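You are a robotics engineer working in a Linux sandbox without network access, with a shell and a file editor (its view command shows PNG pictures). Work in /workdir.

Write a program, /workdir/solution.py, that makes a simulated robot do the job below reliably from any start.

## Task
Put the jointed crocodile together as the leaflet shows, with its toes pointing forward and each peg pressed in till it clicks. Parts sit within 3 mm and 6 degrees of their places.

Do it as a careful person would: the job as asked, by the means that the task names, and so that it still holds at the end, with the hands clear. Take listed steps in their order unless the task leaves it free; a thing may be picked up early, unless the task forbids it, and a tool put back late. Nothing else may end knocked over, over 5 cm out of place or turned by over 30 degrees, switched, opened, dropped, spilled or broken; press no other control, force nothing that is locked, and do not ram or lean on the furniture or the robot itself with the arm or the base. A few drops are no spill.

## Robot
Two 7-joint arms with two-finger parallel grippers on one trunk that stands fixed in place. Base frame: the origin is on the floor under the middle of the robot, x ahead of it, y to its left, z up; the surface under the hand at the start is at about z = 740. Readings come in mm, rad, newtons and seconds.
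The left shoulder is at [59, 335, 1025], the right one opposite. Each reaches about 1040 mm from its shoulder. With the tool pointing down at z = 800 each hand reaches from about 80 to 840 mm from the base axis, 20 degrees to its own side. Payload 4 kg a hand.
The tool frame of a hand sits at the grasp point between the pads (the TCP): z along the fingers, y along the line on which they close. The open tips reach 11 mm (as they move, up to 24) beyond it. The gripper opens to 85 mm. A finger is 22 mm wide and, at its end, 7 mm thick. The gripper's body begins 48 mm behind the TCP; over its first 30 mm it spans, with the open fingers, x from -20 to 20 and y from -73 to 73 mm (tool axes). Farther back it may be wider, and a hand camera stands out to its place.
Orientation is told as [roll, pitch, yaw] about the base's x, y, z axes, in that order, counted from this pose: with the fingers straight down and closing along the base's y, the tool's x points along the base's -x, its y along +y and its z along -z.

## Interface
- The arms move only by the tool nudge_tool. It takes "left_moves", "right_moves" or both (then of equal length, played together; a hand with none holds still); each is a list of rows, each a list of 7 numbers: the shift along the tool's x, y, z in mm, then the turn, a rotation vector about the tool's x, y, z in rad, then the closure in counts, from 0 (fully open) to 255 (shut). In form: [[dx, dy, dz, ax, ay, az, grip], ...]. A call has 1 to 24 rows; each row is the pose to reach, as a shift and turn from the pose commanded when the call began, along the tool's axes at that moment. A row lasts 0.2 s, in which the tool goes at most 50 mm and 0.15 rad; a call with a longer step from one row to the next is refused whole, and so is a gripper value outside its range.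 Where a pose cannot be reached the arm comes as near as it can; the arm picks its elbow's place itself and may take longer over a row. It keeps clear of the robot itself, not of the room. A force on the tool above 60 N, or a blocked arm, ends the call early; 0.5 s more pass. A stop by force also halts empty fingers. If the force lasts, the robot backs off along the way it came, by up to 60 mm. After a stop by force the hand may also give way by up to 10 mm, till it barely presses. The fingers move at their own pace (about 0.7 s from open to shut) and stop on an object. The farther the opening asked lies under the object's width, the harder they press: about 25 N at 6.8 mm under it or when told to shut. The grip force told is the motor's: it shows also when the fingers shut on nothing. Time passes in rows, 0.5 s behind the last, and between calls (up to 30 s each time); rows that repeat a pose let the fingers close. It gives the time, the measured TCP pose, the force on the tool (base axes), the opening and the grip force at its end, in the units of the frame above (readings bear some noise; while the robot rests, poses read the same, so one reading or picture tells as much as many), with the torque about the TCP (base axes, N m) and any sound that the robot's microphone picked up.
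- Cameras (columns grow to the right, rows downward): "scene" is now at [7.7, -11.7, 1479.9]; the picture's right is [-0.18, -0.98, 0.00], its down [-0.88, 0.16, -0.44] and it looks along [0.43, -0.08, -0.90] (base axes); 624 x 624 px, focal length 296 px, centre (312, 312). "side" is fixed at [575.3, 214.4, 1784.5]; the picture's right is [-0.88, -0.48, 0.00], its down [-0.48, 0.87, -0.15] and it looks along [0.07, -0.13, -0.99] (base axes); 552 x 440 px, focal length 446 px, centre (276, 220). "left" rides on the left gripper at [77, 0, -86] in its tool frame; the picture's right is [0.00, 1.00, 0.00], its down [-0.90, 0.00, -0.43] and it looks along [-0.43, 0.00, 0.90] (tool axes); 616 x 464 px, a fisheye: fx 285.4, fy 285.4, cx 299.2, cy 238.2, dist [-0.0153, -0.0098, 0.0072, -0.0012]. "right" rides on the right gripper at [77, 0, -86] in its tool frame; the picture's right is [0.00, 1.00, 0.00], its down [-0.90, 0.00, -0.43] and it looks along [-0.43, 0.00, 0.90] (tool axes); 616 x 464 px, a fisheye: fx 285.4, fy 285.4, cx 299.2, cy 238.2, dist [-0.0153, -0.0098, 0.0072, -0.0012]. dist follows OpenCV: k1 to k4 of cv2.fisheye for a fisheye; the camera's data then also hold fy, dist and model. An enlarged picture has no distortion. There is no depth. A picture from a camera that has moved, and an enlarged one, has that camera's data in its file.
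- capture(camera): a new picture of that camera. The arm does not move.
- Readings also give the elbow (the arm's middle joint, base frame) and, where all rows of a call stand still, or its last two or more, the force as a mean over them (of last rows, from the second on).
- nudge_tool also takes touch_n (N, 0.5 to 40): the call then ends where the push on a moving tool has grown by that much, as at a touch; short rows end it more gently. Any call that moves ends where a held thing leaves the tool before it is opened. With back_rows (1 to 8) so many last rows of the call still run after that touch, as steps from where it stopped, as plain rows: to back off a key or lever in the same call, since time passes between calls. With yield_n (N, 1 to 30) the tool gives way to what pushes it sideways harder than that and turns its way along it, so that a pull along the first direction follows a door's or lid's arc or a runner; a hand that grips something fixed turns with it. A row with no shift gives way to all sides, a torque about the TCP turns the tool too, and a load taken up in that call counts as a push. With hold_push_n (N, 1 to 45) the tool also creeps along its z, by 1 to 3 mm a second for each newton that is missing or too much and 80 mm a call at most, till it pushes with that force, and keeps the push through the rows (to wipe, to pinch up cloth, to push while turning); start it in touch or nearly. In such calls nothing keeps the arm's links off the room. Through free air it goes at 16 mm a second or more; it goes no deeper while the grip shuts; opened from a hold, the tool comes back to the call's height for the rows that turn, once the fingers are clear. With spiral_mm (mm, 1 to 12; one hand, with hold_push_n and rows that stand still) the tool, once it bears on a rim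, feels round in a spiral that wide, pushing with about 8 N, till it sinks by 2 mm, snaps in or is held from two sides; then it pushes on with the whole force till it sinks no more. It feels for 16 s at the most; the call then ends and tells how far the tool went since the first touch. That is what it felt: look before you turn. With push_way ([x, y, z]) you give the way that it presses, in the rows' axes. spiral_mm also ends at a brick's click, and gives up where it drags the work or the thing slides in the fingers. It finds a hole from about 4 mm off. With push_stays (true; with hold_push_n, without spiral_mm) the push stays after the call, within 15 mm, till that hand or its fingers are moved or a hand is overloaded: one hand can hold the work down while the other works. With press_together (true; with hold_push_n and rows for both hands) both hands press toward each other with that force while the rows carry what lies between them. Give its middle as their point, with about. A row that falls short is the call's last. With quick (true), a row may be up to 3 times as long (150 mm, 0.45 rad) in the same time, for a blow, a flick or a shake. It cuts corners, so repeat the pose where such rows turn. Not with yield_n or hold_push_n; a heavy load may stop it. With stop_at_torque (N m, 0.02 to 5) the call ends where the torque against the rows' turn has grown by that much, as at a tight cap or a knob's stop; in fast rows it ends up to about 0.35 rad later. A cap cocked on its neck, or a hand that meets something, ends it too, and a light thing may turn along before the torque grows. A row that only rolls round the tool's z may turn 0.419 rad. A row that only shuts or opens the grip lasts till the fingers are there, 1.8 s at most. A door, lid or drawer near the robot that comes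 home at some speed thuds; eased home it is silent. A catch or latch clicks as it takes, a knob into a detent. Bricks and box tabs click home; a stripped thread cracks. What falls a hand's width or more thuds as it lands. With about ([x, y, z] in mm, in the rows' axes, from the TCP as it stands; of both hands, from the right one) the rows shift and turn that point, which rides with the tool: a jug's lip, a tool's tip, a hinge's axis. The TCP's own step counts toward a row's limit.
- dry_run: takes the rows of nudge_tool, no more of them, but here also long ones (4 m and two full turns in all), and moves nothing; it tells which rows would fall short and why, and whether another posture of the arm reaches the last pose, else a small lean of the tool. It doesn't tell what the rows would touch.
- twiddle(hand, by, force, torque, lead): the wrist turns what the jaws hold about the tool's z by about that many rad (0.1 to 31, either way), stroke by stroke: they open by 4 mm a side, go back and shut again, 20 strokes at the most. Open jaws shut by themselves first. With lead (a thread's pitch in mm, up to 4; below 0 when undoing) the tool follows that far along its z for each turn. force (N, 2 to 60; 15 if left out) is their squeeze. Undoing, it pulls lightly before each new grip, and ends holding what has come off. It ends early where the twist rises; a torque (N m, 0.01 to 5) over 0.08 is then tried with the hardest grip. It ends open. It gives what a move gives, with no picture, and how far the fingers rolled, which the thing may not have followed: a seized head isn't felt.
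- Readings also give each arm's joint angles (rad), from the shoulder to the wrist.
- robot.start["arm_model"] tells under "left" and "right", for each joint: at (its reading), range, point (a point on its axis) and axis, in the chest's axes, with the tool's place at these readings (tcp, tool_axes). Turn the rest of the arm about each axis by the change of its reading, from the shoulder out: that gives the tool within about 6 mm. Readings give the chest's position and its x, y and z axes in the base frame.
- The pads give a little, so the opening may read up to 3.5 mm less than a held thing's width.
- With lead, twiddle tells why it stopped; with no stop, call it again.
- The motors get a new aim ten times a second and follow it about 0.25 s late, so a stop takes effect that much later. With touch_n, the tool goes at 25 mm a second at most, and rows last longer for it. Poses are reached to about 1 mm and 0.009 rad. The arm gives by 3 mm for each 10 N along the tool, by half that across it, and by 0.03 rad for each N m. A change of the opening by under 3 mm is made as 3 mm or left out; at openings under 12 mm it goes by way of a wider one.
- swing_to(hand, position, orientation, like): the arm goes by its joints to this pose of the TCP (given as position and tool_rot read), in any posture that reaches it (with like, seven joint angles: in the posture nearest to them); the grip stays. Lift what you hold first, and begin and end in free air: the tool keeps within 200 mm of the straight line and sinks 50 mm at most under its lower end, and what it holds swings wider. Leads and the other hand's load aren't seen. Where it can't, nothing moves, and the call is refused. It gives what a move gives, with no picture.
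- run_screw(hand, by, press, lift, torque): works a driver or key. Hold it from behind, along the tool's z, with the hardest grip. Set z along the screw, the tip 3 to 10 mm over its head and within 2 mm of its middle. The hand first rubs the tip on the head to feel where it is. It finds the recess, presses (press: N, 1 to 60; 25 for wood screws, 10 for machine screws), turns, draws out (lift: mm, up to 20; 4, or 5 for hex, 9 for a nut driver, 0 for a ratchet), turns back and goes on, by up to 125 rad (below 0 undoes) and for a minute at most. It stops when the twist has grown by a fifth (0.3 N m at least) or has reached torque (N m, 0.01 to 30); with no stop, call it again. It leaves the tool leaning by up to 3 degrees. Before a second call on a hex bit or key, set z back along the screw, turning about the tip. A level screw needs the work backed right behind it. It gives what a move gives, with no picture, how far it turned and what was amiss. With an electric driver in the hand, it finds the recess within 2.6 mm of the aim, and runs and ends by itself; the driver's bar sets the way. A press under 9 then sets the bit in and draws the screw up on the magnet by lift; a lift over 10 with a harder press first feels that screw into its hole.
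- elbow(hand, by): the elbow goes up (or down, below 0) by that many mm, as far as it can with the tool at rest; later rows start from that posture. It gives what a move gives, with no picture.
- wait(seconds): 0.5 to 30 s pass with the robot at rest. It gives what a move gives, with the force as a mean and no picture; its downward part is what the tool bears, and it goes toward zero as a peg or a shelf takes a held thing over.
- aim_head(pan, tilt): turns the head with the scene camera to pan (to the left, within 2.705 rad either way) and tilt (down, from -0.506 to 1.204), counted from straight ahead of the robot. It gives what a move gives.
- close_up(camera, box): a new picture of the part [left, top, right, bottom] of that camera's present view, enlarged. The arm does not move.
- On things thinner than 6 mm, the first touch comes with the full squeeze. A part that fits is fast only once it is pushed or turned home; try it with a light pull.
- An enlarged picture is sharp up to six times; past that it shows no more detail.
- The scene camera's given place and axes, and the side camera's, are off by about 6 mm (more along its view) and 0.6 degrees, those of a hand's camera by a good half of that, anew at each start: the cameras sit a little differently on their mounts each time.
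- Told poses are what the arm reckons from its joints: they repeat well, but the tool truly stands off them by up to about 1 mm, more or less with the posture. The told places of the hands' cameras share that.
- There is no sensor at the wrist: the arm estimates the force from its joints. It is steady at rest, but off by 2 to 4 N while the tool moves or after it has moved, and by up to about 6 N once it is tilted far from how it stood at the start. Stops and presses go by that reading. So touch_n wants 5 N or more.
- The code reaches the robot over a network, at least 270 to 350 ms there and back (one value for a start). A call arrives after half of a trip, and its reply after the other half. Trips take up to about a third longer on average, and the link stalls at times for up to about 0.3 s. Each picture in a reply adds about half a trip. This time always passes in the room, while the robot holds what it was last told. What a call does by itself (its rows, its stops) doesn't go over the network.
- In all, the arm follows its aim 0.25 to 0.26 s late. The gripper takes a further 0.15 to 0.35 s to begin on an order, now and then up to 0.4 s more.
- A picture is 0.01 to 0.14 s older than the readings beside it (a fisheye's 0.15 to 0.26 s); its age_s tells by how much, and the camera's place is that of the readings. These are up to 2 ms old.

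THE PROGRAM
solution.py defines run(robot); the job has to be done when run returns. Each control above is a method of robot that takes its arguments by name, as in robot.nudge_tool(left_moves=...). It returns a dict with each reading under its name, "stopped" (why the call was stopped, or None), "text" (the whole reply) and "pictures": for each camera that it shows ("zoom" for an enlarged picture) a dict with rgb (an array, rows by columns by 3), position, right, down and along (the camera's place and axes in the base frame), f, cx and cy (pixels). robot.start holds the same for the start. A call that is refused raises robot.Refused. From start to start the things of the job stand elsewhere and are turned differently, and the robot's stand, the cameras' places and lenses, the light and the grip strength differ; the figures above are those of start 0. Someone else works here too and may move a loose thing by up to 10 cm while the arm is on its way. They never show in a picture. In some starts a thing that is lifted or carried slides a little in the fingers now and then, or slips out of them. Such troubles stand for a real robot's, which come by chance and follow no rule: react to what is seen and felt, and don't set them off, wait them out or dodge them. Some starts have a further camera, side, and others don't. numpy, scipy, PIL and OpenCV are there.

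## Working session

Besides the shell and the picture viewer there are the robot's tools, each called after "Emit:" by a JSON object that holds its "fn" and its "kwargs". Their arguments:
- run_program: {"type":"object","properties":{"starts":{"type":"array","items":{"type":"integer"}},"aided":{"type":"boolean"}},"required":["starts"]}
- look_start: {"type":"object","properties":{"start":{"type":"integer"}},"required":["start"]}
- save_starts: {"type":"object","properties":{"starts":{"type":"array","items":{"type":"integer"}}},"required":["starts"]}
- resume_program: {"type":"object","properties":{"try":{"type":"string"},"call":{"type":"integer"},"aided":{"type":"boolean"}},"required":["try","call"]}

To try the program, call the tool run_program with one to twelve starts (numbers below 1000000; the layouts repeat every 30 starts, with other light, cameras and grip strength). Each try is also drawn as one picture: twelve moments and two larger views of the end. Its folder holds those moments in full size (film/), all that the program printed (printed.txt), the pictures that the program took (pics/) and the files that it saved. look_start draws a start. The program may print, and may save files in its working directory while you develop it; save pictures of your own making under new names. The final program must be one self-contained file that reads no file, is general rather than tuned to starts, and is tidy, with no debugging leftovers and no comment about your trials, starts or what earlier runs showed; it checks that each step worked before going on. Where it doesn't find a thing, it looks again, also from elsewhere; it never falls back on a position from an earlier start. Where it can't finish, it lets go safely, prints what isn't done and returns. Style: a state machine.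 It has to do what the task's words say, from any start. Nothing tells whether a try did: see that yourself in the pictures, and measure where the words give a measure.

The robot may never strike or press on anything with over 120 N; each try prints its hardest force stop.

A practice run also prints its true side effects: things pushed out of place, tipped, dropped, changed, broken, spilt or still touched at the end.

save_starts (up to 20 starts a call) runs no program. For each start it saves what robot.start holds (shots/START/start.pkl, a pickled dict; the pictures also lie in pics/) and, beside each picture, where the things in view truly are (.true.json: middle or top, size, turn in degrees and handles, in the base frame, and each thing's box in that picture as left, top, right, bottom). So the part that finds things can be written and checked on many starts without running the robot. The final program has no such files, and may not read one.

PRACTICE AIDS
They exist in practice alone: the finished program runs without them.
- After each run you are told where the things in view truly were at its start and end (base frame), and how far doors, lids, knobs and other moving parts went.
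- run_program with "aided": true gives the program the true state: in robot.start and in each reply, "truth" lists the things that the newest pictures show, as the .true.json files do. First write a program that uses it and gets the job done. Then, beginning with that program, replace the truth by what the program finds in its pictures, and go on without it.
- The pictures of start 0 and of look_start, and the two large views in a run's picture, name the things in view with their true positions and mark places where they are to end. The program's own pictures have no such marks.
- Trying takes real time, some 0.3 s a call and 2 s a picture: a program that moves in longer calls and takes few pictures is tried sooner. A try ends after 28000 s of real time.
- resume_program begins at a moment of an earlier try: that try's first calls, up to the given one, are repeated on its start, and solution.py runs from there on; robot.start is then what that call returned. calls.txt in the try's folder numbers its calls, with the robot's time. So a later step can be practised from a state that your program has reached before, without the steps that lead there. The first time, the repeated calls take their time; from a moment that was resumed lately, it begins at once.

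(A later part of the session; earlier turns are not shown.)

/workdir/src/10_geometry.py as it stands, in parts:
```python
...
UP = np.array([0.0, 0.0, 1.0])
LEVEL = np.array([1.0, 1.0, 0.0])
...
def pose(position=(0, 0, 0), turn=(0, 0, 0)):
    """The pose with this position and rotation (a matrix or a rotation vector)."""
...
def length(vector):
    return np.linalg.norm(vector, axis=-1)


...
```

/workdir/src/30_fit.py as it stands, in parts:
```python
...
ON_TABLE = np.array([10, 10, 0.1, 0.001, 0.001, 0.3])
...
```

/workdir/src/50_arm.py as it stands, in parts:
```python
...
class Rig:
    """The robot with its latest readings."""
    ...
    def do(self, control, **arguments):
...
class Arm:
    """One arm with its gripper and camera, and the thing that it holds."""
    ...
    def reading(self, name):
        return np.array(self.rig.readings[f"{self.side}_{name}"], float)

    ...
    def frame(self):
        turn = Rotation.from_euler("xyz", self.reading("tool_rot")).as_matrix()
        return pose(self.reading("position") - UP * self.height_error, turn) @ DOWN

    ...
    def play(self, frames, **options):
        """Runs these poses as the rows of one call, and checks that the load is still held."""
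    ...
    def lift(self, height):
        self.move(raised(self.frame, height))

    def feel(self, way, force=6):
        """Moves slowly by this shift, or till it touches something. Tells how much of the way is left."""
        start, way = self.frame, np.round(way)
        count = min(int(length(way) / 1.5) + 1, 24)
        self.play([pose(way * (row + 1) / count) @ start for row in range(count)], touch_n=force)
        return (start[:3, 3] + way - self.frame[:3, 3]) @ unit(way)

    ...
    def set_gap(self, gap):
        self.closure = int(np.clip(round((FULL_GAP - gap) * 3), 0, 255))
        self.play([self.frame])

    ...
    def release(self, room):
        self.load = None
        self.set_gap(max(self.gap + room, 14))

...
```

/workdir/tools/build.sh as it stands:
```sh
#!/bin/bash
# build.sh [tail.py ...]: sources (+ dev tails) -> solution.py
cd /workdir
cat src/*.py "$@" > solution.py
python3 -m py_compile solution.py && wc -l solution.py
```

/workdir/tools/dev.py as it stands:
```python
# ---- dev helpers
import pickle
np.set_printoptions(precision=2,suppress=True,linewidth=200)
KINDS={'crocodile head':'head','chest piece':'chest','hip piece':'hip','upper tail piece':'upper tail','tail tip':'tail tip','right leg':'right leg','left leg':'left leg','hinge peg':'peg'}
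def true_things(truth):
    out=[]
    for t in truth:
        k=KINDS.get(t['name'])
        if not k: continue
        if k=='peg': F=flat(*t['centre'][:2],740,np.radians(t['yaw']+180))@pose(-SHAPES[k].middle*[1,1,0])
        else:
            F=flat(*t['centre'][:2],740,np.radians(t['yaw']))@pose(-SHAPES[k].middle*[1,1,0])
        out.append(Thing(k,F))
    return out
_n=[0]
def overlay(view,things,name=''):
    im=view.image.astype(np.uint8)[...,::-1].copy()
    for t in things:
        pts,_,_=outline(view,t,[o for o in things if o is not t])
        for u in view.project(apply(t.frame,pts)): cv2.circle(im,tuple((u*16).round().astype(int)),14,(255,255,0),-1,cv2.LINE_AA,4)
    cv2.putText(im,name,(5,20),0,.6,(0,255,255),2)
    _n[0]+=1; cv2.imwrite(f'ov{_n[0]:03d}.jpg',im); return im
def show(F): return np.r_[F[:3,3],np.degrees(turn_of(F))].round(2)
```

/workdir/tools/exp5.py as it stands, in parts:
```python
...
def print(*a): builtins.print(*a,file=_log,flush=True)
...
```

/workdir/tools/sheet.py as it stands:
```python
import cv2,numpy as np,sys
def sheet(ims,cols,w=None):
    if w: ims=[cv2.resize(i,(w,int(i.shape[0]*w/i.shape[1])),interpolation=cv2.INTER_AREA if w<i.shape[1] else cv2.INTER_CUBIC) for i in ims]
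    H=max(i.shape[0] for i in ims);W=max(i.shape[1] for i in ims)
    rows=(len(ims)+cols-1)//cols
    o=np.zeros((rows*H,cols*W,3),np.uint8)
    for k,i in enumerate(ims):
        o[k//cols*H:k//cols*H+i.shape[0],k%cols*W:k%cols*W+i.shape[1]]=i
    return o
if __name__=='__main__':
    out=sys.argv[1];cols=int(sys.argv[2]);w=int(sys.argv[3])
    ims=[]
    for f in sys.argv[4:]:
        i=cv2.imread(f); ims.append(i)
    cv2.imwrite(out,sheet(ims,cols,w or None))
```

```bash
cd /workdir/runs && awk -F'[][]' '{split($2,a," "); if (a[1]>=300 && a[1]<=420) print}' 020_start2/log.txt | cut -c1-150; echo; awk -F'[][]' '{split($2,a," "); if (a[1]>=262 && a[1]<=322) print}' 020_start0/log.txt | cut -c1-150
```

```text
[ 303    568]    feel left [ -0.   -0.  -32.2] 6N left 4.7 load z -0.0
[ 306    571]    measure upper tail True s=0.92 d=[0.19 0.11 0.02]
[ 306    571]   joints [-0.56  1.03 -0.69  1.45  0.08  0.45  1.01]
[ 306    571] SURVEY (real 480)
[ 309    575]    collect [551. -31.] +[('chest', 551.0, -31.0)] missing {}
[ 309    575] PICK (real 484)
[ 309    575]   pick left ('upper tail', 0, 0, 0) effort 0.0 at [746.21 278.46 133.6 ] stretch 672 crowd 0.0
[ 312    583]    measure upper tail True s=0.98 d=[-0.22 -0.31 -0.01]
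[ 314    589]    feel left [ -0.   -0.  -26.5] 6N left 0.1
[ 315    591]    squeeze 43 -> 43.2 force 30.3
[ 316    591]    measure upper tail True s=0.92 d=[0.39 0.23 0.06]
[ 317    593] JOIN (real 496)
[ 319    597]    load upper tail s=0.90 d=[ 0.01  0.01  0.01  0.02  0.05 -0.01] free=[-0.07  0.09  0.16  0.31  0.17 -0.05] 0.90
[ 319    597]    measure hip True s=0.75 d=[-0.91 -0.21 -0.01]
[ 323    606]    feel left [ -0.   -0.  -31.4] 6N left 3.7 load z 0.0
[ 325    608]    load upper tail s=0.90 d=[ 0.01 -0.04  0.04  0.01  0.05  0.02] free=[-0.11 -0.01  0.25  0.1   0.21  0.  ] 0.91
[ 325    608]    measure hip True s=0.85 d=[ 1.    0.58 -0.16]
[ 326    611]    feel left [13.4  7.3 -0. ] 6N left -0.1 load z 0.6
[ 327    611]    load upper tail s=0.83 d=[-0.09  0.04  0.02  0.01  0.04 -0.  ] free=[-0.16  0.12  0.14  0.22  0.12 -0.05] 0.80
[ 327    611]    measure hip True s=0.86 d=[-0.05 -0.43  0.09]
[ 331    616]    measure hip True s=0.80 d=[-0.07  0.12 -0.11]
[ 332    616]    measure upper tail True s=0.90 d=[ 0.15 -0.17 -0.  ]
[ 332    616]   body [[11.7, -5.8, 0.7], [11.4, -5.0, 1.0], [12.0, -3.9, -0.1]] legs []
[ 332    616] SURVEY (real 522)
[ 335    620]    collect [551. -31.] +[('chest', 551.0, -31.0)] missing {}
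[ 335    620] PICK (real 527)
[ 335    620]   pick right ('peg', 0, 0, 0) effort 0.0 at [ 303.42 -136.56  114.62] stretch 316 crowd 0.0
[ 338    628]    measure peg True s=1.00 d=[-0.57  0.18 -0.25]
[ 340    635]    feel right [ -0.   -0.  -26.7] 6N left 0.7
[ 341    636]    squeeze 6 -> 6.1 force 29.3
[ 342    636]    measure peg True s=1.00 d=[-0.39 -0.25 -0.73]
[ 343    638] PIN (real 538)
[ 346    643]    load peg s=1.00 d=[ 0.01 -0.03 -0.2  -0.2  -0.66  0.34] free=[ 0.01 -0.04 -0.22 -0.3  -0.68  0.35] 1.00
[ 350    656]    feel left [  0.1 -21.1 -21.4] 8N left 0.0
[ 351    658]    squeeze 13.0 -> 12.8 force 31.0
[ 357    671]    load peg s=0.75 d=[ 0.3  -0.13  0.26  0.18 -3.44  2.16] free=[-0.08  0.02  0.28 -0.01 -3.33  3.19] 0.75
[ 357    671]    measure upper tail True s=0.92 d=[-0.88 -0.28  0.02]
[ 359    673]    measure upper tail True s=0.83 d=[ 0.35 -0.04  0.01]
[ 360    676]    feel left [ -0.   -0.  -31.9] 12N left 26.8 load z 44.1
[ 360    676] HITCH the peg missed its hole
[ 360    676]    picture 2
[ 360    676] RECOVER (real 571)
[ 361    678]   set_down at [421.68 -12.81  22.96]
[ 364    686]    feel left [ -0.   -0.  -32.4] 6N left 3.5 load z 20.8
[ 367    689]    measure peg False s=0.00 d=[0. 0. 0.]
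[ 367    689]    picture 3
[ 368    689]    measure peg False s=0.00 d=[0. 0. 0.]
[ 368    689]    picture 4
[ 368    689] HITCH the peg isn't where it was
[ 368    689]    picture 5
[ 368    689] RECOVER (real 582)
[ 371    699]    swing_to left
[ 371    699] SURVEY (real 587)
[ 373    699]    collect [416. -17.] +[('chest', 551.0, -31.0)] missing {'peg': 1}
[ 374    699]    collect [551. -31.] +[] missing {'peg': 1}
[ 375    699]    collect [ 620. -120.] +[] missing {'peg': 1}
[ 376    699]    collect [620. 120.] +[] missing {'peg': 1}
[ 377    699]    collect [ 620. -360.] +[] missing {'peg': 1}
[ 378    699]    collect [620. 360.] +[] missing {'peg': 1}
[ 379    699]    collect [ 370. -120.] +[] missing {'peg': 1}
[ 380    699]    collect [370. 120.] +[] missing {'peg': 1}
[ 381    699]    collect [ 370. -360.] +[] missing {'peg': 1}
[ 382    699]    collect [ 870. -120.] +[] missing {'peg': 1}
[ 383    699]    collect [870. 120.] +[] missing {'peg': 1}
[ 384    699]    collect [ 870. -360.] +[] missing {'peg': 1}
[ 385    699]    collect [870. 360.] +[] missing {'peg': 1}
[ 388    715]    collect [416. -17.] +[] missing {'peg': 1}
[ 390    718]    collect [551. -31.] +[] missing {'peg': 1}
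[ 392    720]    collect [ 620. -120.] +[] missing {'peg': 1}
[ 396    728]    collect [620. 120.] +[] missing {'peg': 1}
[ 399    738]    collect [ 620. -360.] +[] missing {'peg': 1}
[ 402    749]    swing_to right
[ 404    751]    collect [620. 360.] +[] missing {'peg': 1}
[ 406    756]    collect [ 370. -120.] +[('peg', 456.0, -49.0)] missing {}
[ 406    756] PICK (real 630)
[ 406    756] MOVE_ASIDE (real 630)
[ 406    756]   pick left ('peg', 1, 0, 44) effort 10.5 at [451.82 -47.86 160.11] stretch 321 crowd 2.9
[ 409    762]    measure peg True s=0.91 d=[  1.2    2.71 -27.14]
[ 413    772]    feel left [ -0.  -0. -26.] 6N left 4.7
[ 414    774]    feel left [-0.  -0.  -4.7] 9N left 3.9
[ 414    774] HITCH the fingers met something on their way down to the peg
[ 414    774]    picture 6
[ 414    774] RECOVER (real 644)
[ 418    786]    swing_to left
[ 418    786] SURVEY (real 654)
[ 420    786]    collect [551. -31.] +[('chest', 552.0, -32.0)] missing {}
[ 420    786] PICK (real 656)
[ 420    786] MOVE_ASIDE (real 656)
[ 420    786]   pick right ('peg', 1, 0, 0) effort 0.5 at [449.77 -50.   132.97] stretch 486 crowd 2.0

[ 262    494]    feel left [ -0.   -0.  -26.2] 6N left 0.0
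[ 263    496]    squeeze 56 -> 56.0 force 25.2
[ 264    496]    measure hip True s=0.87 d=[ 0.13  0.11 -0.34]
[ 265    498] JOIN (real 388)
[ 267    500]    load hip s=0.80 d=[ 0.07  0.03 -0.05  0.04 -0.03  0.09] free=[ 0.17  0.15 -0.23  0.45 -0.15  0.1 ] 0.79
[ 267    500]    measure chest True s=0.82 d=[-0.38  0.04  0.04]
[ 271    510]    feel left [ -0.  -0. -31.] 6N left 4.0 load z 0.0
[ 273    511]    load hip s=0.73 d=[ 0.05 -0.06 -0.05  0.04  0.01  0.05] free=[ 0.13  0.05 -0.17  0.45 -0.01  0.06] 0.73
[ 273    511]    measure chest True s=0.92 d=[ 0.5  -0.34 -0.1 ]
[ 275    515]    feel left [ 7.4 13.2 -0. ] 6N left 0.2 load z 0.9
[ 276    515]    load hip s=0.76 d=[-0.02  0.01 -0.02  0.02 -0.03  0.01] free=[ 0.15  0.14 -0.24  0.34 -0.15 -0.06] 0.74
[ 276    515]    measure chest True s=0.91 d=[ 0.5  -0.47 -0.27]
[ 280    520]    measure chest True s=0.91 d=[-0.4   0.71 -0.01]
[ 281    520]    measure hip True s=0.89 d=[-0.01 -0.05 -0.01]
[ 281    520]   body [[0.1, 0.0, -4.0], [0.3, -4.1, -0.0]] legs []
[ 281    520] SURVEY (real 413)
[ 283    525] PICK (real 415)
[ 283    525]   pick left ('peg', 0, 0, 0) effort 0.0 at [490.17 123.94 -62.33] stretch 472 crowd 0.0
[ 286    531]    measure peg True s=1.00 d=[ 0.1   0.09 -0.02]
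[ 290    540]    feel left [ -0.   -0.  -26.7] 6N left 0.0
[ 291    542]    squeeze 6 -> 6.0 force 23.2
[ 292    542]    measure peg True s=1.00 d=[-0.09 -0.65 -0.58]
[ 293    544] PIN (real 427)
[ 296    548]    load peg s=1.00 d=[ 0.13  0.08  0.04  0.04 -0.64  0.18] free=[ 0.17  0.08  0.11  0.12 -0.74  0.18] 1.00
[ 302    562]    feel right [  1.4  20.4 -21. ] 8N left 0.2
[ 303    563]    squeeze 13.0 -> 12.8 force 25.0
[ 309    576]    load peg s=0.62 d=[-0.85  0.01 -0.65  0.23  3.38 -1.8 ] free=[-2.64 -0.81 -0.75  0.78  2.86 -7.19] 0.68
[ 309    576]    picture 1
[ 309    576]    measure hip True s=0.86 d=[-0.36  0.73 -0.09]
[ 311    578]    measure hip True s=0.89 d=[-0.38 -0.63  0.1 ]
[ 315    585]    feel right [ -0.   -0.  -31.5] 12N left 13.7 load z 31.6
[ 316    588]    feel right [ -0.   -0.  -14.2] 22N left 10.4 load z 28.0
[ 317    591]    feel right [ -0.   -0.  -10.6] 36N left 4.5 load z 21.5
[ 320    594]    measure hip True s=0.81 d=[-4.85 -0.25 -0.58]
[ 321    594]    measure chest True s=0.86 d=[-4.93 -0.59 -0.6 ]
[ 321    594]   body [[-4.9, -0.2, -4.6], [-5.3, -4.2, -0.6]] legs []
[ 321    594] SURVEY (real 481)
```

```bash
cd /workdir/runs && awk -F'[][]' '{split($2,a," "); if (a[1]>=252 && a[1]<=300) print}' 020_start2/log.txt | cut -c1-150; echo;  awk -F'[][]' '{split($2,a," "); if (a[1]>=222 && a[1]<=280) print}' 020_start5/log.txt | cut -c1-150 | grep -v collect; cd ..; python3 tools/sheet.py view/a.png 4 400 runs/020_start2/ov00{1,2,6}.jpg runs/020_start0/ov001.jpg runs/020_start5/ov00{1,2,3}.jpg runs/020_start19/ov001.jpg
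```

```text
[ 252    467]    feel left [  0.3 -20.5 -21.3] 8N left -0.1
[ 253    469]    squeeze 13.0 -> 12.8 force 30.8
[ 257    480]    swing_to right
[ 260    484]    load peg s=0.95 d=[-1.02  0.93  0.59 -0.14  0.22  2.17] free=[-1.42  1.11  0.6  -0.72  0.2   2.64] 0.95
[ 260    484]    measure hip True s=0.87 d=[-0.36 -0.84  0.29]
[ 263    487]    measure hip True s=0.91 d=[-0.11 -0.08  0.05]
[ 264    493]    feel left [ -0.   -0.  -31.2] 12N left 11.9 load z 29.5
[ 265    496]    feel left [ -0.   -0.  -12.1] 22N left 9.7 load z 27.2
[ 266    498]    feel left [-0.  -0.  -9.8] 36N left 4.0 load z 21.2
[ 269    501]    measure hip True s=0.87 d=[ 0.28 -0.2   0.19]
[ 270    501]    measure chest True s=0.87 d=[-0.78 -1.34  0.43]
[ 270    501]   body [[0.0, -1.4, 0.5], [0.1, -0.5, 0.6]] legs []
[ 270    501] SURVEY (real 426)
[ 273    510]    swing_to left
[ 275    510]    collect [626.   5.] +[('head', 625.0, 5.0)] missing {}
[ 275    510] PRESS (real 432)
[ 278    518]    measure hip True s=0.86 d=[ 0.06  0.21 -0.31]
[ 282    527]    feel right [ -0.   -0.  -29.5] 6N left 12.3
[ 283    531]    ! nudge_tool  ['heard: snap']
[ 284    532]    feel right [0. 0. 3.] 6N left 3.0
[ 284    532] SURVEY (real 449)
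[ 288    537]    collect [516. -59.] +[('hip', 503.0, -59.0), ('chest', 551.0, -31.0)] missing {}
[ 288    537] PICK (real 457)
[ 288    537] MOVE_ASIDE (real 457)
[ 288    537]   pick left ('upper tail', 0, 0, 36) effort 3.0 at [849.52  28.56 133.95] stretch 659 crowd 0.0
[ 291    545]    measure upper tail True s=0.90 d=[ 0.79 -0.28 -0.38]
[ 295    553]    feel left [ -0.   -0.  -26.3] 6N left 0.2
[ 296    554]    squeeze 43 -> 43.2 force 30.8
[ 297    554]    measure upper tail True s=0.86 d=[-0.27 -0.13  0.07]
[ 298    557]   set_down at [745.23 277.9  133.58]

[ 225    432]    load peg s=1.00 d=[-1.77 -0.01  0.34  0.3   1.19  0.28] free=[-2.06  0.3   0.34  1.16  1.22  0.42] 1.00
[ 225    432]    measure chest True s=0.95 d=[-0.37  0.89  0.19]
[ 228    435]    measure chest True s=0.94 d=[ 0.02 -0.23  0.2 ]
[ 229    441]    feel left [ -0.   -0.  -31.6] 12N left 12.3 load z 29.3
[ 230    444]    feel left [ -0.   -0.  -11.9] 22N left 10.3 load z 27.6
[ 231    446]    feel left [ -0.   -0.  -10.2] 36N left 2.8 load z 20.4
[ 234    450]    measure chest True s=0.96 d=[-0.14  0.55 -0.65]
[ 235    450]    measure head True s=0.92 d=[-0.4   0.78  1.06]
[ 235    450]   body [[-0.1, -0.2, -1.1]] legs []
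[ 235    450] SURVEY (real 363)
[ 238    461]    swing_to left
[ 240    461] PRESS (real 370)
[ 243    469]    measure chest True s=0.93 d=[ 0.21 -0.03 -0.04]
[ 248    480]    feel left [ -0.   -0.  -29.5] 6N left 12.0
[ 250    485]    feel left [0. 0. 3.] 6N left 3.8
[ 250    485] HITCH the peg in the chest didn't click
[ 250    485]    picture 1
[ 250    485] RECOVER (real 389)
[ 253    493] SURVEY (real 394)
[ 255    493] PRESS (real 397)
[ 258    500]    measure chest True s=0.90 d=[-0.05 -0.47 -0.39]
[ 263    510]    feel right [ -0.   -0.  -29.5] 6N left 8.8
[ 264    514]    ! nudge_tool  ['heard: snap']
[ 265    516]    feel right [0. 0. 3.] 6N left 3.0
[ 265    516] SURVEY (real 415)
[ 269    520] PICK (real 422)
[ 269    520]   pick left ('hip', 0, 0, 0) effort 0.0 at [657.27 103.88 154.92] stretch 622 crowd 0.0
[ 272    529]    measure hip False s=0.07 d=[0. 0. 0.]
[ 272    529]    picture 2
[ 273    529]    measure hip False s=0.11 d=[0. 0. 0.]
[ 273    529]    picture 3
[ 273    529] HITCH the hip isn't where it was
[ 273    529]    picture 4
[ 273    529] RECOVER (real 429)
[ 275    536] SURVEY (real 432)
[ 277    536] PICK (real 434)
[ 277    536]   pick left ('hip', 0, 0, 0) effort 0.0 at [716.68  75.88 159.44] stretch 687 crowd 0.0
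[ 280    544]    measure hip True s=0.83 d=[-0.66 -0.68  0.22]
```

View /workdir/view/a.png

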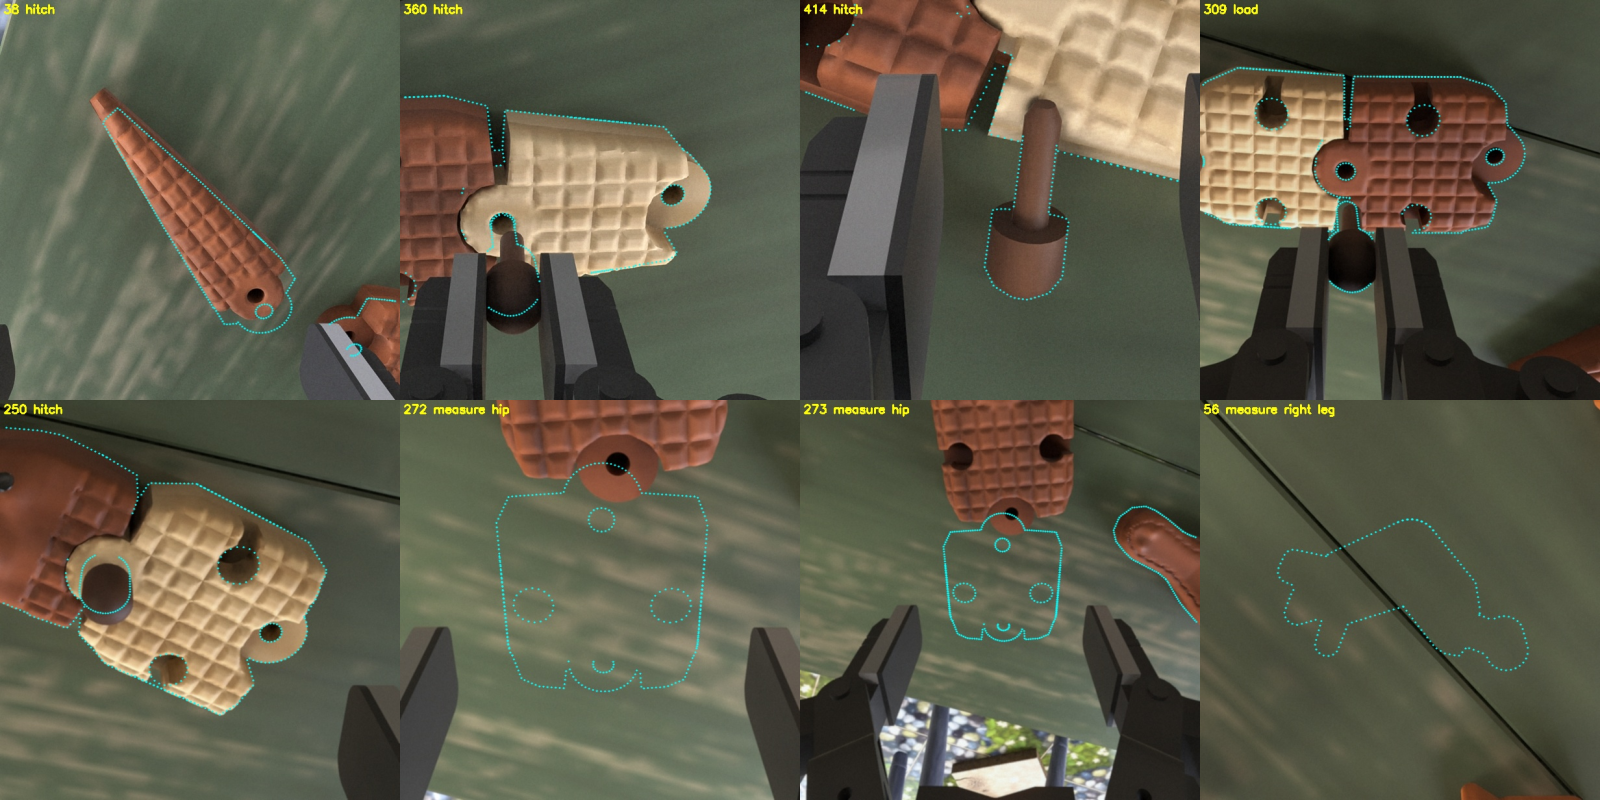

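```bash
cd /workdir
grep -h "load peg" runs/020_start{0,2,5,11,18,19}/log.txt | awk 'NR%1==0' | cut -c14-125 | awk '{print}' | grep -v "s=1.00" | head -30; sed -n 20,30p runs/020_start2/log.txt | cut -c1-120; grep -B6 -A3 "has slid" runs/020_start19/log.txt | cut -c1-150; sed -n 226,232p runs/020_start5/calls.txt | cut -c1-150; ls runs/020_start5/*.pkl | head; python3 -c "
import json;print(json.load(open('/workdir/shots/5/pics/000_scene.true.json'))['things'][0])"
```

```text
    load peg s=0.84 d=[-1.2   0.81 -0.08 -0.05  0.86  2.15] free=[-1.7   1.13 -0.09 -0.2   0.89  2.47] 0.83
    load peg s=0.62 d=[-0.85  0.01 -0.65  0.23  3.38 -1.8 ] free=[-2.64 -0.81 -0.75  0.78  2.86 -7.19] 0.68
    load peg s=0.98 d=[-0.47  1.25  0.42  0.12  0.57 -0.22] free=[-0.68  1.43  0.42  0.38  0.58 -0.13] 0.98
    load peg s=0.82 d=[ 0.08  0.47  0.42 -0.08  0.15  0.64] free=[ 0.04  0.43  0.43 -0.69  0.17  0.57] 0.81
    load peg s=0.95 d=[-1.02  0.93  0.59 -0.14  0.22  2.17] free=[-1.42  1.11  0.6  -0.72  0.2   2.64] 0.95
    load peg s=0.75 d=[ 0.3  -0.13  0.26  0.18 -3.44  2.16] free=[-0.08  0.02  0.28 -0.01 -3.33  3.19] 0.75
    load peg s=0.98 d=[ 0.02 -0.01 -0.06 -0.31 -0.7   0.19] free=[ 0.06 -0.1  -0.   -1.17 -0.79  0.19] 0.98
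    load peg s=0.89 d=[-1.28  0.18 -0.16 -0.05  0.66  0.7 ] free=[-1.56  0.35 -0.15 -0.12  0.65  0.89] 0.89
    load peg s=0.98 d=[ 0.02 -0.06 -0.17 -0.24 -1.15  0.29] free=[ 0.06 -0.14 -0.12 -1.   -1.24  0.3 ] 0.98
    load peg s=0.88 d=[-1.02  1.25  0.12 -0.19 -0.27  2.51] free=[-1.51  1.51  0.14 -0.69 -0.3   3.05] 0.86
    load peg s=0.90 d=[-2.44  0.39  0.93  0.07  1.18  3.48] free=[-3.16  0.94  0.91  0.48  1.3   4.01] 0.88
    load peg s=0.97 d=[-1.85  0.19  0.16 -0.09  0.92 -0.02] free=[-2.22  0.45  0.16 -0.05  0.98  0.16] 0.97
    load peg s=0.98 d=[ 0.19  0.07 -0.02  0.29 -1.51  0.92] free=[ 0.26  0.15  0.08  1.07 -1.7   0.96] 1.00
    load peg s=0.96 d=[ 0.17 -0.17  0.12 -0.61 -0.16 -0.2 ] free=[ 0.22 -0.3   0.21 -1.81 -0.26 -0.2 ] 0.96
    load peg s=0.82 d=[-2.05  0.31  0.59  0.21  1.08 -4.75] free=[-3.11 -0.32  0.56  1.15  1.11 -5.66] 0.84
    load peg s=0.83 d=[-1.61 -0.34  1.27  0.2   0.24  0.37] free=[-2.3  -0.83  1.25  0.25  0.28 -0.02] 0.83
    load peg s=0.98 d=[ 0.02 -0.14 -0.04 -0.55  0.13 -0.17] free=[ 0.05 -0.28  0.01 -1.78  0.1  -0.18] 0.98
    load peg s=0.80 d=[-1.71 -0.59  0.02 -0.43  0.36 -3.24] free=[-3.14 -1.59  0.01 -0.21  0.35 -4.33] 0.81
    load peg s=0.95 d=[-1.98 -0.33  0.22  0.23  0.55 -0.06] free=[-2.31 -0.05  0.22  0.77  0.58  0.09] 0.93
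    load peg s=0.94 d=[-1.18 -0.88 -0.38 -0.13  0.3   0.51] free=[-1.49 -1.15 -0.39 -0.64  0.31  0.36] 0.93
    load peg s=0.88 d=[-1.13  1.52 -0.23 -0.03  0.56  0.14] free=[-1.35  1.67 -0.24 -0.13  0.58  0.26] 0.85
    load peg s=0.89 d=[-1.19 -0.14 -0.36 -0.05 -0.07  0.86] free=[-1.57 -0.38 -0.36  0.14 -0.11  0.66] 0.89
    load peg s=0.85 d=[-0.98 -0.26 -0.8   0.08  0.1   1.32] free=[-1.45 -0.59 -0.85  0.13  0.11  1.13] 0.84
    load peg s=0.82 d=[ 0.06  0.07  0.16  0.09 -1.33  0.19] free=[ 0.12  0.09  0.25  0.34 -1.48  0.22] 0.82
    load peg s=0.95 d=[-1.66 -2.28  0.12 -0.15  0.57  0.43] free=[-3.11 -2.61  0.39 -0.44 -0.2  -5.12] 0.72
    load peg s=0.97 d=[-0.88 -1.82 -0.83  0.21  0.32 -0.02] free=[-0.8  -1.81 -0.83  0.79  0.33 -0.05] 0.96
    load peg s=0.89 d=[-0.63 -2.02 -0.57  0.19 -0.02 -0.18] free=[-0.49 -2.19 -0.56 -0.51 -0.03 -0.25] 0.91
    load peg s=0.93 d=[ 0.32  0.05  0.41  0.35 -0.31  0.07] free=[ 0.37  0.15  0.5   1.23 -0.4   0.07] 0.93
[  42     79]    collect [560. -43.] +[('hip', 509.0, -94.0)] missing {}
[  42     79] CALIBRATE (real 62)
[  46     90]    feel right [ -0.   -0.  -30.4] 6N left 14.0
[  47     92]   table right -0.58
[  58    110]   hand_eye chest 5 [ 0.11  0.71 -7.13  0.41 -0.47  0.15] 0.17
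[  60    115]    measure left leg True s=0.97 d=[-10.77   2.54  -0.7 ]
[  62    118]    measure left leg True s=0.99 d=[-9.41  0.1  -0.75]
[  64    121]    measure hip True s=0.95 d=[-1.47 -9.3  -0.55]
[  66    123]    measure chest True s=0.93 d=[ 5.17  7.55 -0.29]
[  68    127]    measure head True s=0.79 d=[ 9.1  -4.24 -0.59]
[  71    135]    measure tail tip True s=0.96 d=[10.03  2.1  -0.31]
[ 124    241]    measure chest True s=0.82 d=[ 2.21 -0.02  0.13]
[ 126    248]    feel left [ -0.   -0.  -27.2] 6N left 0.3
[ 127    249]    squeeze 56 -> 56.1 force 28.6
[ 128    249]    measure chest True s=0.61 d=[-0.69 -0.13 -0.02]
[ 128    249]    picture 3
[ 129    252] JOIN (real 186)
[ 132    259] HITCH the chest has slid in the fingers
[ 132    259]    picture 4
[ 132    259] RECOVER (real 196)
[ 132    259]   set_down at [298.21 -40.12 120.51]
226 434.3 s nudge_tool
227 435.4 s nudge_tool
228 435.7 s close_up
229 441.1 s nudge_tool
230 443.8 s nudge_tool
231 446.1 s nudge_tool
232 448.5 s nudge_tool
runs/020_start5/state0015.pkl
runs/020_start5/state0073.pkl
runs/020_start5/state0093.pkl
runs/020_start5/state0112.pkl
runs/020_start5/state0130.pkl
runs/020_start5/state0149.pkl
runs/020_start5/state0167.pkl
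runs/020_start5/state0199.pkl
runs/020_start5/state0240.pkl
runs/020_start5/state0255.pkl
{'name': 'crocodile head', 'centre': [478.0, -33.0, 752.0], 'size': [107.0, 46.0, 24.0], 'yaw': 157.0, 'tilt': 0, 'foot_top_z': [740.0, 764.0], 'box': [297, 353, 319, 387]}
```

```bash
cd /workdir && sed -n 13,19p runs/020_start2/log.txt | cut -c1-120; cat > tools/exp5.py <<'EOF'
def resumed(robot):
    pics={}
    for s in ('left','right'): pics[s]=robot.capture(camera=s)['pictures'][s]
    robot.start['pictures']=pics
def run(robot):
    resumed(robot); rig=Rig(robot); arm=Arm(rig,'left')
    arm.closure=255
    def tell(tag,r=None):
        t=robot.capture(camera='left')['truth']; t=t['things'] if isinstance(t,dict) else t
        p=min((x for x in t if 'peg' in x['name']),key=lambda x:length(np.array(x['centre'][:2])-arm.frame[:2,3]),default=None)
        c=[x for x in t if 'chest' in x['name']]
        print(tag,arm.reading('position'),arm.reading('tool_rot'),'F',arm.reading('contact_force'),p and (p['centre'],p['foot_top_z'],p['tilt']),c and (c[0]['centre'],c[0]['yaw']),rig.clicks)
    tell('start')
    arm.feel(-UP*32,12); tell('12N')
    arm.feel(-UP*12,20); tell('20N')
    arm.release(12); tell('open')
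    arm.lift(22); arm.set_gap(0); tell('up')
    arm.feel(-UP*25); tell('touch')
    z=arm.frame
    for d in (4,7,10,12,14,16,18):
        try: rig.do('nudge_tool',left_moves=[[0,0,k,0,0,0,255] for k in ([2,4] if d==4 else [1.5,3] if d<11 else [1,2])]+[[0,0,4 if d==4 else 3 if d<11 else 2,0,0,0,255]]*2)
        except Hitch as h: print(h)
        tell(f'push {d} {rig.readings["stopped"]}')
        if rig.clicks: break
    arm.lift(20); tell('end')
EOF
tools/build.sh tools/dev.py tools/exp5.py; python3 tools/sheet.py view/a.png 2 500 runs/020_start19/ov00{3,4}.jpg
```

```text
[  31     58]   hand_eye tail tip 5 [-2.85  1.99  0.98  0.34 -0.2   0.36] 0.17
[  36     71]    feel right [ -0.   -0.  -37.9] 6N left 38.1
[  37     73]    feel right [ -0.  -0. -38.] 9N left 38.0
[  38     74] HITCH the right hand didn't feel the table where it should be
[  38     74]    picture 1
[  38     74] RECOVER (real 57)
[  40     79] SURVEY (real 59)
1662 solution.py
```

Emit:
{"fn": "resume_program", "kwargs": {"try": "020_start5", "call": 228, "aided": true}}

```text
start 5: the program crashed; ended at 473 s after 29 calls; force stops 0; side effects: none; picture: runs/021_start5/film.png
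truly, at the start (base frame, mm): crocodile head middle [478.0, -33.0, 752.0], turned 157.0 degrees; chest piece middle [365.0, -84.0, 752.0], turned -61.0 degrees; hip piece middle [630.0, 100.0, 752.0], turned 155.0 degrees; upper tail piece middle [856.0, 56.0, 752.0], turned 50.0 degrees; tail tip middle [560.0, -133.0, 752.0], turned 147.0 degrees; right leg middle [750.0, 209.0, 750.0], turned -175.0 degrees; left leg middle [525.0, -223.0, 750.0], turned 129.0 degrees; right leg middle [689.0, -233.0, 750.0], turned -139.0 degrees; left leg middle [686.0, -54.0, 750.0], turned 7.0 degrees; hinge peg middle [445.0, -151.0, 746.0], turned -96.0 degrees; hinge peg middle [640.0, -402.0, 746.0], turned 171.0 degrees; hinge peg middle [417.0, -193.0, 746.0], turned 132.0 degrees; hinge peg middle [624.0, -199.0, 746.0], turned 108.0 degrees; jointed crocodile leaflet middle [912.0, -286.0, 873.0], turned -130.0 degrees
truly, at the end (base frame, mm): crocodile head middle [627.0, 22.0, 752.0], turned -149.0 degrees; chest piece middle [567.0, -14.0, 752.0], turned -150.0 degrees; hip piece middle [632.0, 116.0, 752.0], turned 155.0 degrees; upper tail piece middle [856.0, 56.0, 752.0], turned 50.0 degrees; tail tip middle [669.0, -137.0, 752.0], turned 147.0 degrees; right leg middle [750.0, 209.0, 750.0], turned -175.0 degrees; left leg middle [525.0, -223.0, 750.0], turned 129.0 degrees; right leg middle [689.0, -233.0, 750.0], turned -139.0 degrees; left leg middle [686.0, -54.0, 750.0], turned 7.0 degrees; hinge peg middle [479.0, -159.0, 747.0], turned -7.0 degrees; hinge peg middle [640.0, -402.0, 746.0], turned 171.0 degrees; hinge peg middle [591.0, 0.0, 766.0], turned -148.0 degrees; hinge peg middle [624.0, -199.0, 746.0], turned 108.0 degrees; jointed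 crocodile leaflet middle [912.0, -286.0, 873.0], turned -130.0 degrees
-0.01  2.1 ] F [-1.2  1.5  1.2] ([591.0, 0.0, 768.0], [750.0, 786.0], 4) ([566.0, -14.0, 752.0], -150.0) 0
20N [590.5  -0.2 795.5] [-0.01 -0.01  2.1 ] F [-3.9  3.6 16.3] ([591.0, 0.0, 767.0], [749.0, 785.0], 4) ([566.0, -13.0, 752.0], -150.0) 0
open [590.3   0.1 795.7] [-0.02 -0.01  2.1 ] F [-0.4  1.9  0.5] ([591.0, 0.0, 767.0], [750.0, 785.0], 1) ([566.0, -13.0, 752.0], -150.0) 0
up [590.1  -0.  808.1] [-0.01 -0.01  2.1 ] F [0.7 1.6 1.5] ([591.0, 0.0, 767.0], [750.0, 785.0], 1) ([566.0, -13.0, 752.0], -150.0) 0
touch [590.2   0.2 808. ] [-0.01 -0.01  2.1 ] F [-0.3  1.4  0.9] ([591.0, 0.0, 767.0], [749.0, 785.0], 1) ([566.0, -14.0, 752.0], -150.0) 0
push 4 None [590.6  -0.  807.8] [-0.02 -0.01  2.1 ] F [-1.5  2.4  5.8] ([591.0, 0.0, 767.0], [749.0, 785.0], 2) ([566.0, -14.0, 752.0], -150.0) 0
push 7 None [591.2  -0.1 807.4] [-0.02 -0.01  2.1 ] F [-1.9  1.9  9.2] ([591.0, 0.0, 767.0], [749.0, 785.0], 3) ([566.0, -14.0, 752.0], -150.0) 0
push 10 None [592.   -0.7 807.3] [-0.02 -0.01  2.1 ] F [-2.   2.2 12.9] ([592.0, 0.0, 767.0], [749.0, 785.0], 4) ([567.0, -14.0, 752.0], -151.0) 0
push 12 None [592.   -0.8 807.2] [-0.02 -0.01  2.1 ] F [-2.9  2.8 14.5] ([592.0, 0.0, 767.0], [749.0, 785.0], 5) ([567.0, -14.0, 752.0], -151.0) 0
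push 14 None [592.4  -0.5 807.1] [-0.02 -0.    2.1 ] F [-3.5  3.6 17.1] ([592.0, 0.0, 767.0], [748.0, 785.0], 5) ([567.0, -14.0, 753.0], -150.0) 0
push 16 None [593.2  -0.3 807.1] [-0.02 -0.    2.1 ] F [-4.3  4.1 20. ] ([592.0, 0.0, 766.0], [748.0, 785.0], 6) ([567.0, -14.0, 753.0], -150.0) 0
push 18 None [593.4  -0.3 806.9] [-0.02 -0.    2.1 ] F [-4.7  4.5 22.7] ([592.0, 0.0, 766.0], [748.0, 785.0], 6) ([567.0, -14.0, 753.0], -150.0) 0
Traceback (most recent call last):
  File "solution.py", line 1662, in run
    arm.lift(20); tell('end')
    ~~~~~~~~^^^^
  File "solution.py", line 806, in lift
    self.move(raised(self.frame, height))
    ~~~~~~~~~^^^^^^^^^^^^^^^^^^^^^^^^^^^^
  File "solution.py", line 786, in move
    self.play(frames[first:first + 24])
    ~~~~~~~~~^^^^^^^^^^^^^^^^^^^^^^^^^^
  File "solution.py", line 775, in play
    raise Hitch(f"the {self.side} arm was {stopped}")
<run_path>.Hitch: the left arm was stopped in row 2 (left hand): the held thing left the tool; the commanded pose is now the measured one
```

```bash
cd /workdir && cat > tools/exp5.py <<'EOF'
def resumed(robot):
    pics={}
    for s in ('left','right'): pics[s]=robot.capture(camera=s)['pictures'][s]
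    robot.start['pictures']=pics
def run(robot):
    resumed(robot); rig=Rig(robot); arm=Arm(rig,'left')
    arm.closure=255
    def tell(tag,r=None):
        t=robot.capture(camera='left')['truth']; t=t['things'] if isinstance(t,dict) else t
        p=min((x for x in t if 'peg' in x['name']),key=lambda x:length(np.array(x['centre'][:2])-arm.frame[:2,3]),default=None)
        c=[x for x in t if 'chest' in x['name']]
        print(tag,arm.reading('position'),'F',arm.reading('contact_force'),p and (p['foot_top_z'][1],p['tilt']),c and (c[0]['centre'][:2]),rig.clicks)
    tell('start')
    arm.feel(-UP*32,6); tell('6N')
    start=arm.frame; F0=arm.reading('contact_force'); lead=np.zeros(3); step=-UP*4
    for k in range(12):
        arm.play([pose(step/2)@arm.frame]+[pose(step)@arm.frame]*2); lead+=step
        tell(f'lead {lead}')
        F=arm.reading('contact_force')-F0
        if rig.clicks or F[2]>50: break
        stray=((arm.frame-start)[:3,3]-0.4*F)*LEVEL
        side=(lead*LEVEL-stray)/-lead[2]
        step=np.round(side*(4-lead[2])-lead*LEVEL)-UP*4
    arm.play([pose(-lead*k/4)@arm.frame for k in (1,2,3)]); tell('back')
EOF
tools/build.sh tools/dev.py tools/exp5.py
```

```text
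1661 solution.py
```

Emit:
{"fn": "resume_program", "kwargs": {"try": "020_start5", "call": 228, "aided": true}}

```text
start 5: the program ran to its end; ended at 468 s after 31 calls; force stops 0; side effects: cr chest is still touched; cr peg3 is still touched; picture: runs/022_start5/film.png
truly, at the start (base frame, mm): crocodile head middle [478.0, -33.0, 752.0], turned 157.0 degrees; chest piece middle [365.0, -84.0, 752.0], turned -61.0 degrees; hip piece middle [630.0, 100.0, 752.0], turned 155.0 degrees; upper tail piece middle [856.0, 56.0, 752.0], turned 50.0 degrees; tail tip middle [560.0, -133.0, 752.0], turned 147.0 degrees; right leg middle [750.0, 209.0, 750.0], turned -175.0 degrees; left leg middle [525.0, -223.0, 750.0], turned 129.0 degrees; right leg middle [689.0, -233.0, 750.0], turned -139.0 degrees; left leg middle [686.0, -54.0, 750.0], turned 7.0 degrees; hinge peg middle [445.0, -151.0, 746.0], turned -96.0 degrees; hinge peg middle [640.0, -402.0, 746.0], turned 171.0 degrees; hinge peg middle [417.0, -193.0, 746.0], turned 132.0 degrees; hinge peg middle [624.0, -199.0, 746.0], turned 108.0 degrees; jointed crocodile leaflet middle [912.0, -286.0, 873.0], turned -130.0 degrees
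truly, at the end (base frame, mm): crocodile head middle [626.0, 22.0, 755.0], turned -150.0 degrees; chest piece middle [565.0, -14.0, 754.0], turned -149.0 degrees; hip piece middle [632.0, 116.0, 752.0], turned 155.0 degrees; upper tail piece middle [856.0, 56.0, 752.0], turned 50.0 degrees; tail tip middle [669.0, -137.0, 752.0], turned 147.0 degrees; right leg middle [750.0, 209.0, 750.0], turned -175.0 degrees; left leg middle [525.0, -223.0, 750.0], turned 129.0 degrees; right leg middle [689.0, -233.0, 750.0], turned -139.0 degrees; left leg middle [686.0, -54.0, 750.0], turned 7.0 degrees; hinge peg middle [479.0, -159.0, 747.0], turned -7.0 degrees; hinge peg middle [640.0, -402.0, 746.0], turned 171.0 degrees; hinge peg middle [588.0, 1.0, 769.0], turned -150.0 degrees; hinge peg middle [624.0, -199.0, 746.0], turned 108.0 degrees; jointed crocodile leaflet middle [912.0, -286.0, 873.0], turned -130.0 degrees
start [590.    0.2 816.8] F [-1.2  1.2 -0.6] (805.0, 0) [566.0, -13.0] 0
6N [589.9   0.5 803.5] F [ 0.1 -0.2 -0.8] (791.0, 3) [566.0, -14.0] 0
lead [ 0.  0. -4.] [590.2   0.3 803.4] F [-0.7  1.1  5.1] (791.0, 2) [566.0, -14.0] 0
lead [-1.  1. -8.] [590.2   0.6 799.9] F [1.1 0.6 4.6] (788.0, 2) [566.0, -14.0] 0
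lead [ -1.   2. -12.] [590.2   0.7 797.6] F [-0.3  0.6  9. ] (785.0, 2) [566.0, -14.0] 0
lead [ -2.   3. -16.] [589.9   0.9 796.6] F [-0.9  1.7 13.3] (784.0, 2) [566.0, -14.0] 0
lead [ -3.   4. -20.] [589.7   0.9 795.9] F [-0.7  1.5 17.1] (784.0, 2) [566.0, -14.0] 0
lead [ -4.   5. -24.] [588.9   1.7 792.4] F [ 0.9  0.6 17. ] (783.0, 1) [566.0, -14.0] 0
lead [ -3.   5. -28.] [589.    2.  787.9] F [-1.2  1.1 16.5] (783.0, 1) [566.0, -14.0] 0
lead [ -3.   5. -32.] [589.1   2.  787.9] F [-3.1  1.9 21.6] (783.0, 1) [566.0, -14.0] 0
lead [ -4.   5. -36.] [589.1   2.  787.8] F [-3.4  3.  27.4] (783.0, 1) [566.0, -14.0] 0
lead [ -5.   5. -40.] [589.1   2.  787.8] F [-4.3  4.2 32.9] (783.0, 1) [566.0, -14.0] 0
lead [ -7.   6. -44.] [589.    2.1 787.8] F [-2.7  3.6 37.6] (783.0, 1) [566.0, -14.0] 0
lead [ -8.   6. -48.] [589.    2.1 787.8] F [-3.1  4.4 43.2] (783.0, 1) [566.0, -14.0] 0
back [587.5   1.3 791. ] F [-0.5  1.3  0. ] (786.0, 1) [565.0, -14.0] 0
```

View /workdir/view/a.png

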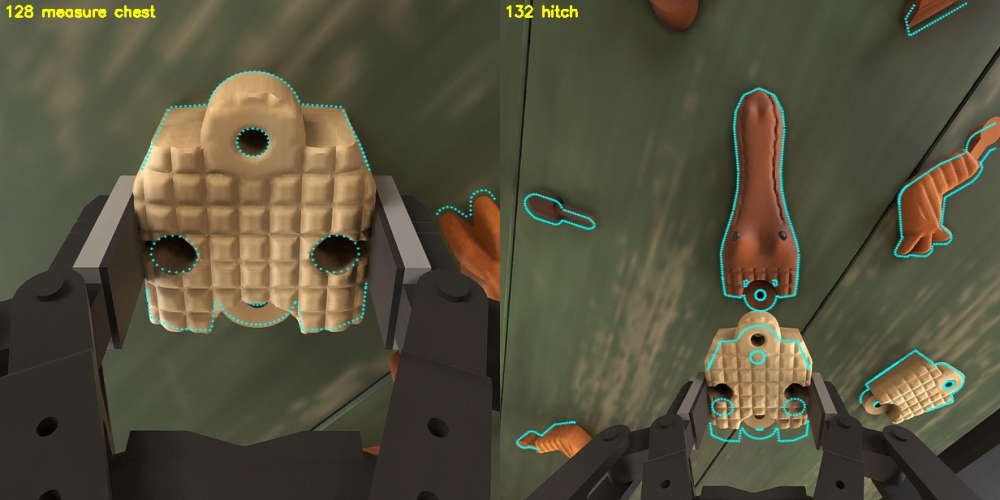

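```bash
cd /workdir && python3 - <<'EOF'
s=open('tools/exp5.py').read()
s=s.replace("arm.feel(-UP*32,6); tell('6N')","""arm.feel(-UP*24,10); tell('10N')
    arm.release(12); arm.lift(26); arm.set_gap(0); tell('up')
    arm.feel(-UP*25); tell('touch')""").replace("UP*4","UP*6").replace("(4-lead","(6-lead").replace("F[2]>50","F[2]>46")
s=s.replace("    arm.play([pose(-lead*k/4)@arm.frame for k in (1,2,3)]); tell('back')","    r=rig.do('nudge_tool',left_moves=[[*(arm.frame[:3,:3].T@(UP*10-lead)*k/4),0,0,0,255] for k in (1,2,3,4)]); tell('back '+str(r['stopped']))")
open('tools/exp5.py','w').write(s)
EOF
tools/build.sh tools/dev.py tools/exp5.py
```

```text
1663 solution.py
```

Emit:
{"fn": "resume_program", "kwargs": {"try": "020_start5", "call": 228, "aided": true}}

```text
start 5: the program ran to its end; ended at 460 s after 19 calls; force stops 0; side effects: none; picture: runs/023_start5/film.png
truly, at the start (base frame, mm): crocodile head middle [478.0, -33.0, 752.0], turned 157.0 degrees; chest piece middle [365.0, -84.0, 752.0], turned -61.0 degrees; hip piece middle [630.0, 100.0, 752.0], turned 155.0 degrees; upper tail piece middle [856.0, 56.0, 752.0], turned 50.0 degrees; tail tip middle [560.0, -133.0, 752.0], turned 147.0 degrees; right leg middle [750.0, 209.0, 750.0], turned -175.0 degrees; left leg middle [525.0, -223.0, 750.0], turned 129.0 degrees; right leg middle [689.0, -233.0, 750.0], turned -139.0 degrees; left leg middle [686.0, -54.0, 750.0], turned 7.0 degrees; hinge peg middle [445.0, -151.0, 746.0], turned -96.0 degrees; hinge peg middle [640.0, -402.0, 746.0], turned 171.0 degrees; hinge peg middle [417.0, -193.0, 746.0], turned 132.0 degrees; hinge peg middle [624.0, -199.0, 746.0], turned 108.0 degrees; jointed crocodile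 leaflet middle [912.0, -286.0, 873.0], turned -130.0 degrees
truly, at the end (base frame, mm): crocodile head middle [627.0, 22.0, 752.0], turned -149.0 degrees; chest piece middle [566.0, -14.0, 752.0], turned -150.0 degrees; hip piece middle [632.0, 116.0, 752.0], turned 155.0 degrees; upper tail piece middle [856.0, 56.0, 752.0], turned 50.0 degrees; tail tip middle [669.0, -137.0, 752.0], turned 147.0 degrees; right leg middle [750.0, 209.0, 750.0], turned -175.0 degrees; left leg middle [525.0, -223.0, 750.0], turned 129.0 degrees; right leg middle [689.0, -233.0, 750.0], turned -139.0 degrees; left leg middle [686.0, -54.0, 750.0], turned 7.0 degrees; hinge peg middle [479.0, -159.0, 747.0], turned -7.0 degrees; hinge peg middle [640.0, -402.0, 746.0], turned 171.0 degrees; hinge peg middle [590.0, 0.0, 761.0], turned -150.0 degrees; hinge peg middle [624.0, -199.0, 746.0], turned 108.0 degrees; jointed crocodile leaflet middle [912.0, -286.0, 873.0], turned -130.0 degrees
start [590.    0.2 816.8] F [-1.2  1.2 -0.6] (805.0, 0) [566.0, -13.0] 0
10N [590.3   0.1 798. ] F [-0.8  1.8  6.8] (786.0, 2) [566.0, -14.0] 0
up [589.9   0.2 819.2] F [-0.5  0.4 -1.1] (786.0, 2) [566.0, -14.0] 0
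touch [589.9   0.1 808.9] F [0.8 1.9 0.4] (786.0, 2) [566.0, -14.0] 0
lead [ 0.  0. -6.] [591.2  -0.4 808.5] F [-0.4  1.7  8.2] (786.0, 4) [566.0, -14.0] 0
lead [ -4.   1. -12.] [589.1   0.2 807.1] F [ 0.   2.  13.7] (784.0, 1) [566.0, -14.0] 0
lead [ -5.   1. -18.] [588.6   0.6 801.3] F [ 1.3  2.5 13. ] (779.0, 1) [566.0, -14.0] 1
back None [589.9   0.8 819.2] F [ 0.3  1.3 -0.2] (779.0, 1) [566.0, -14.0] 1
```

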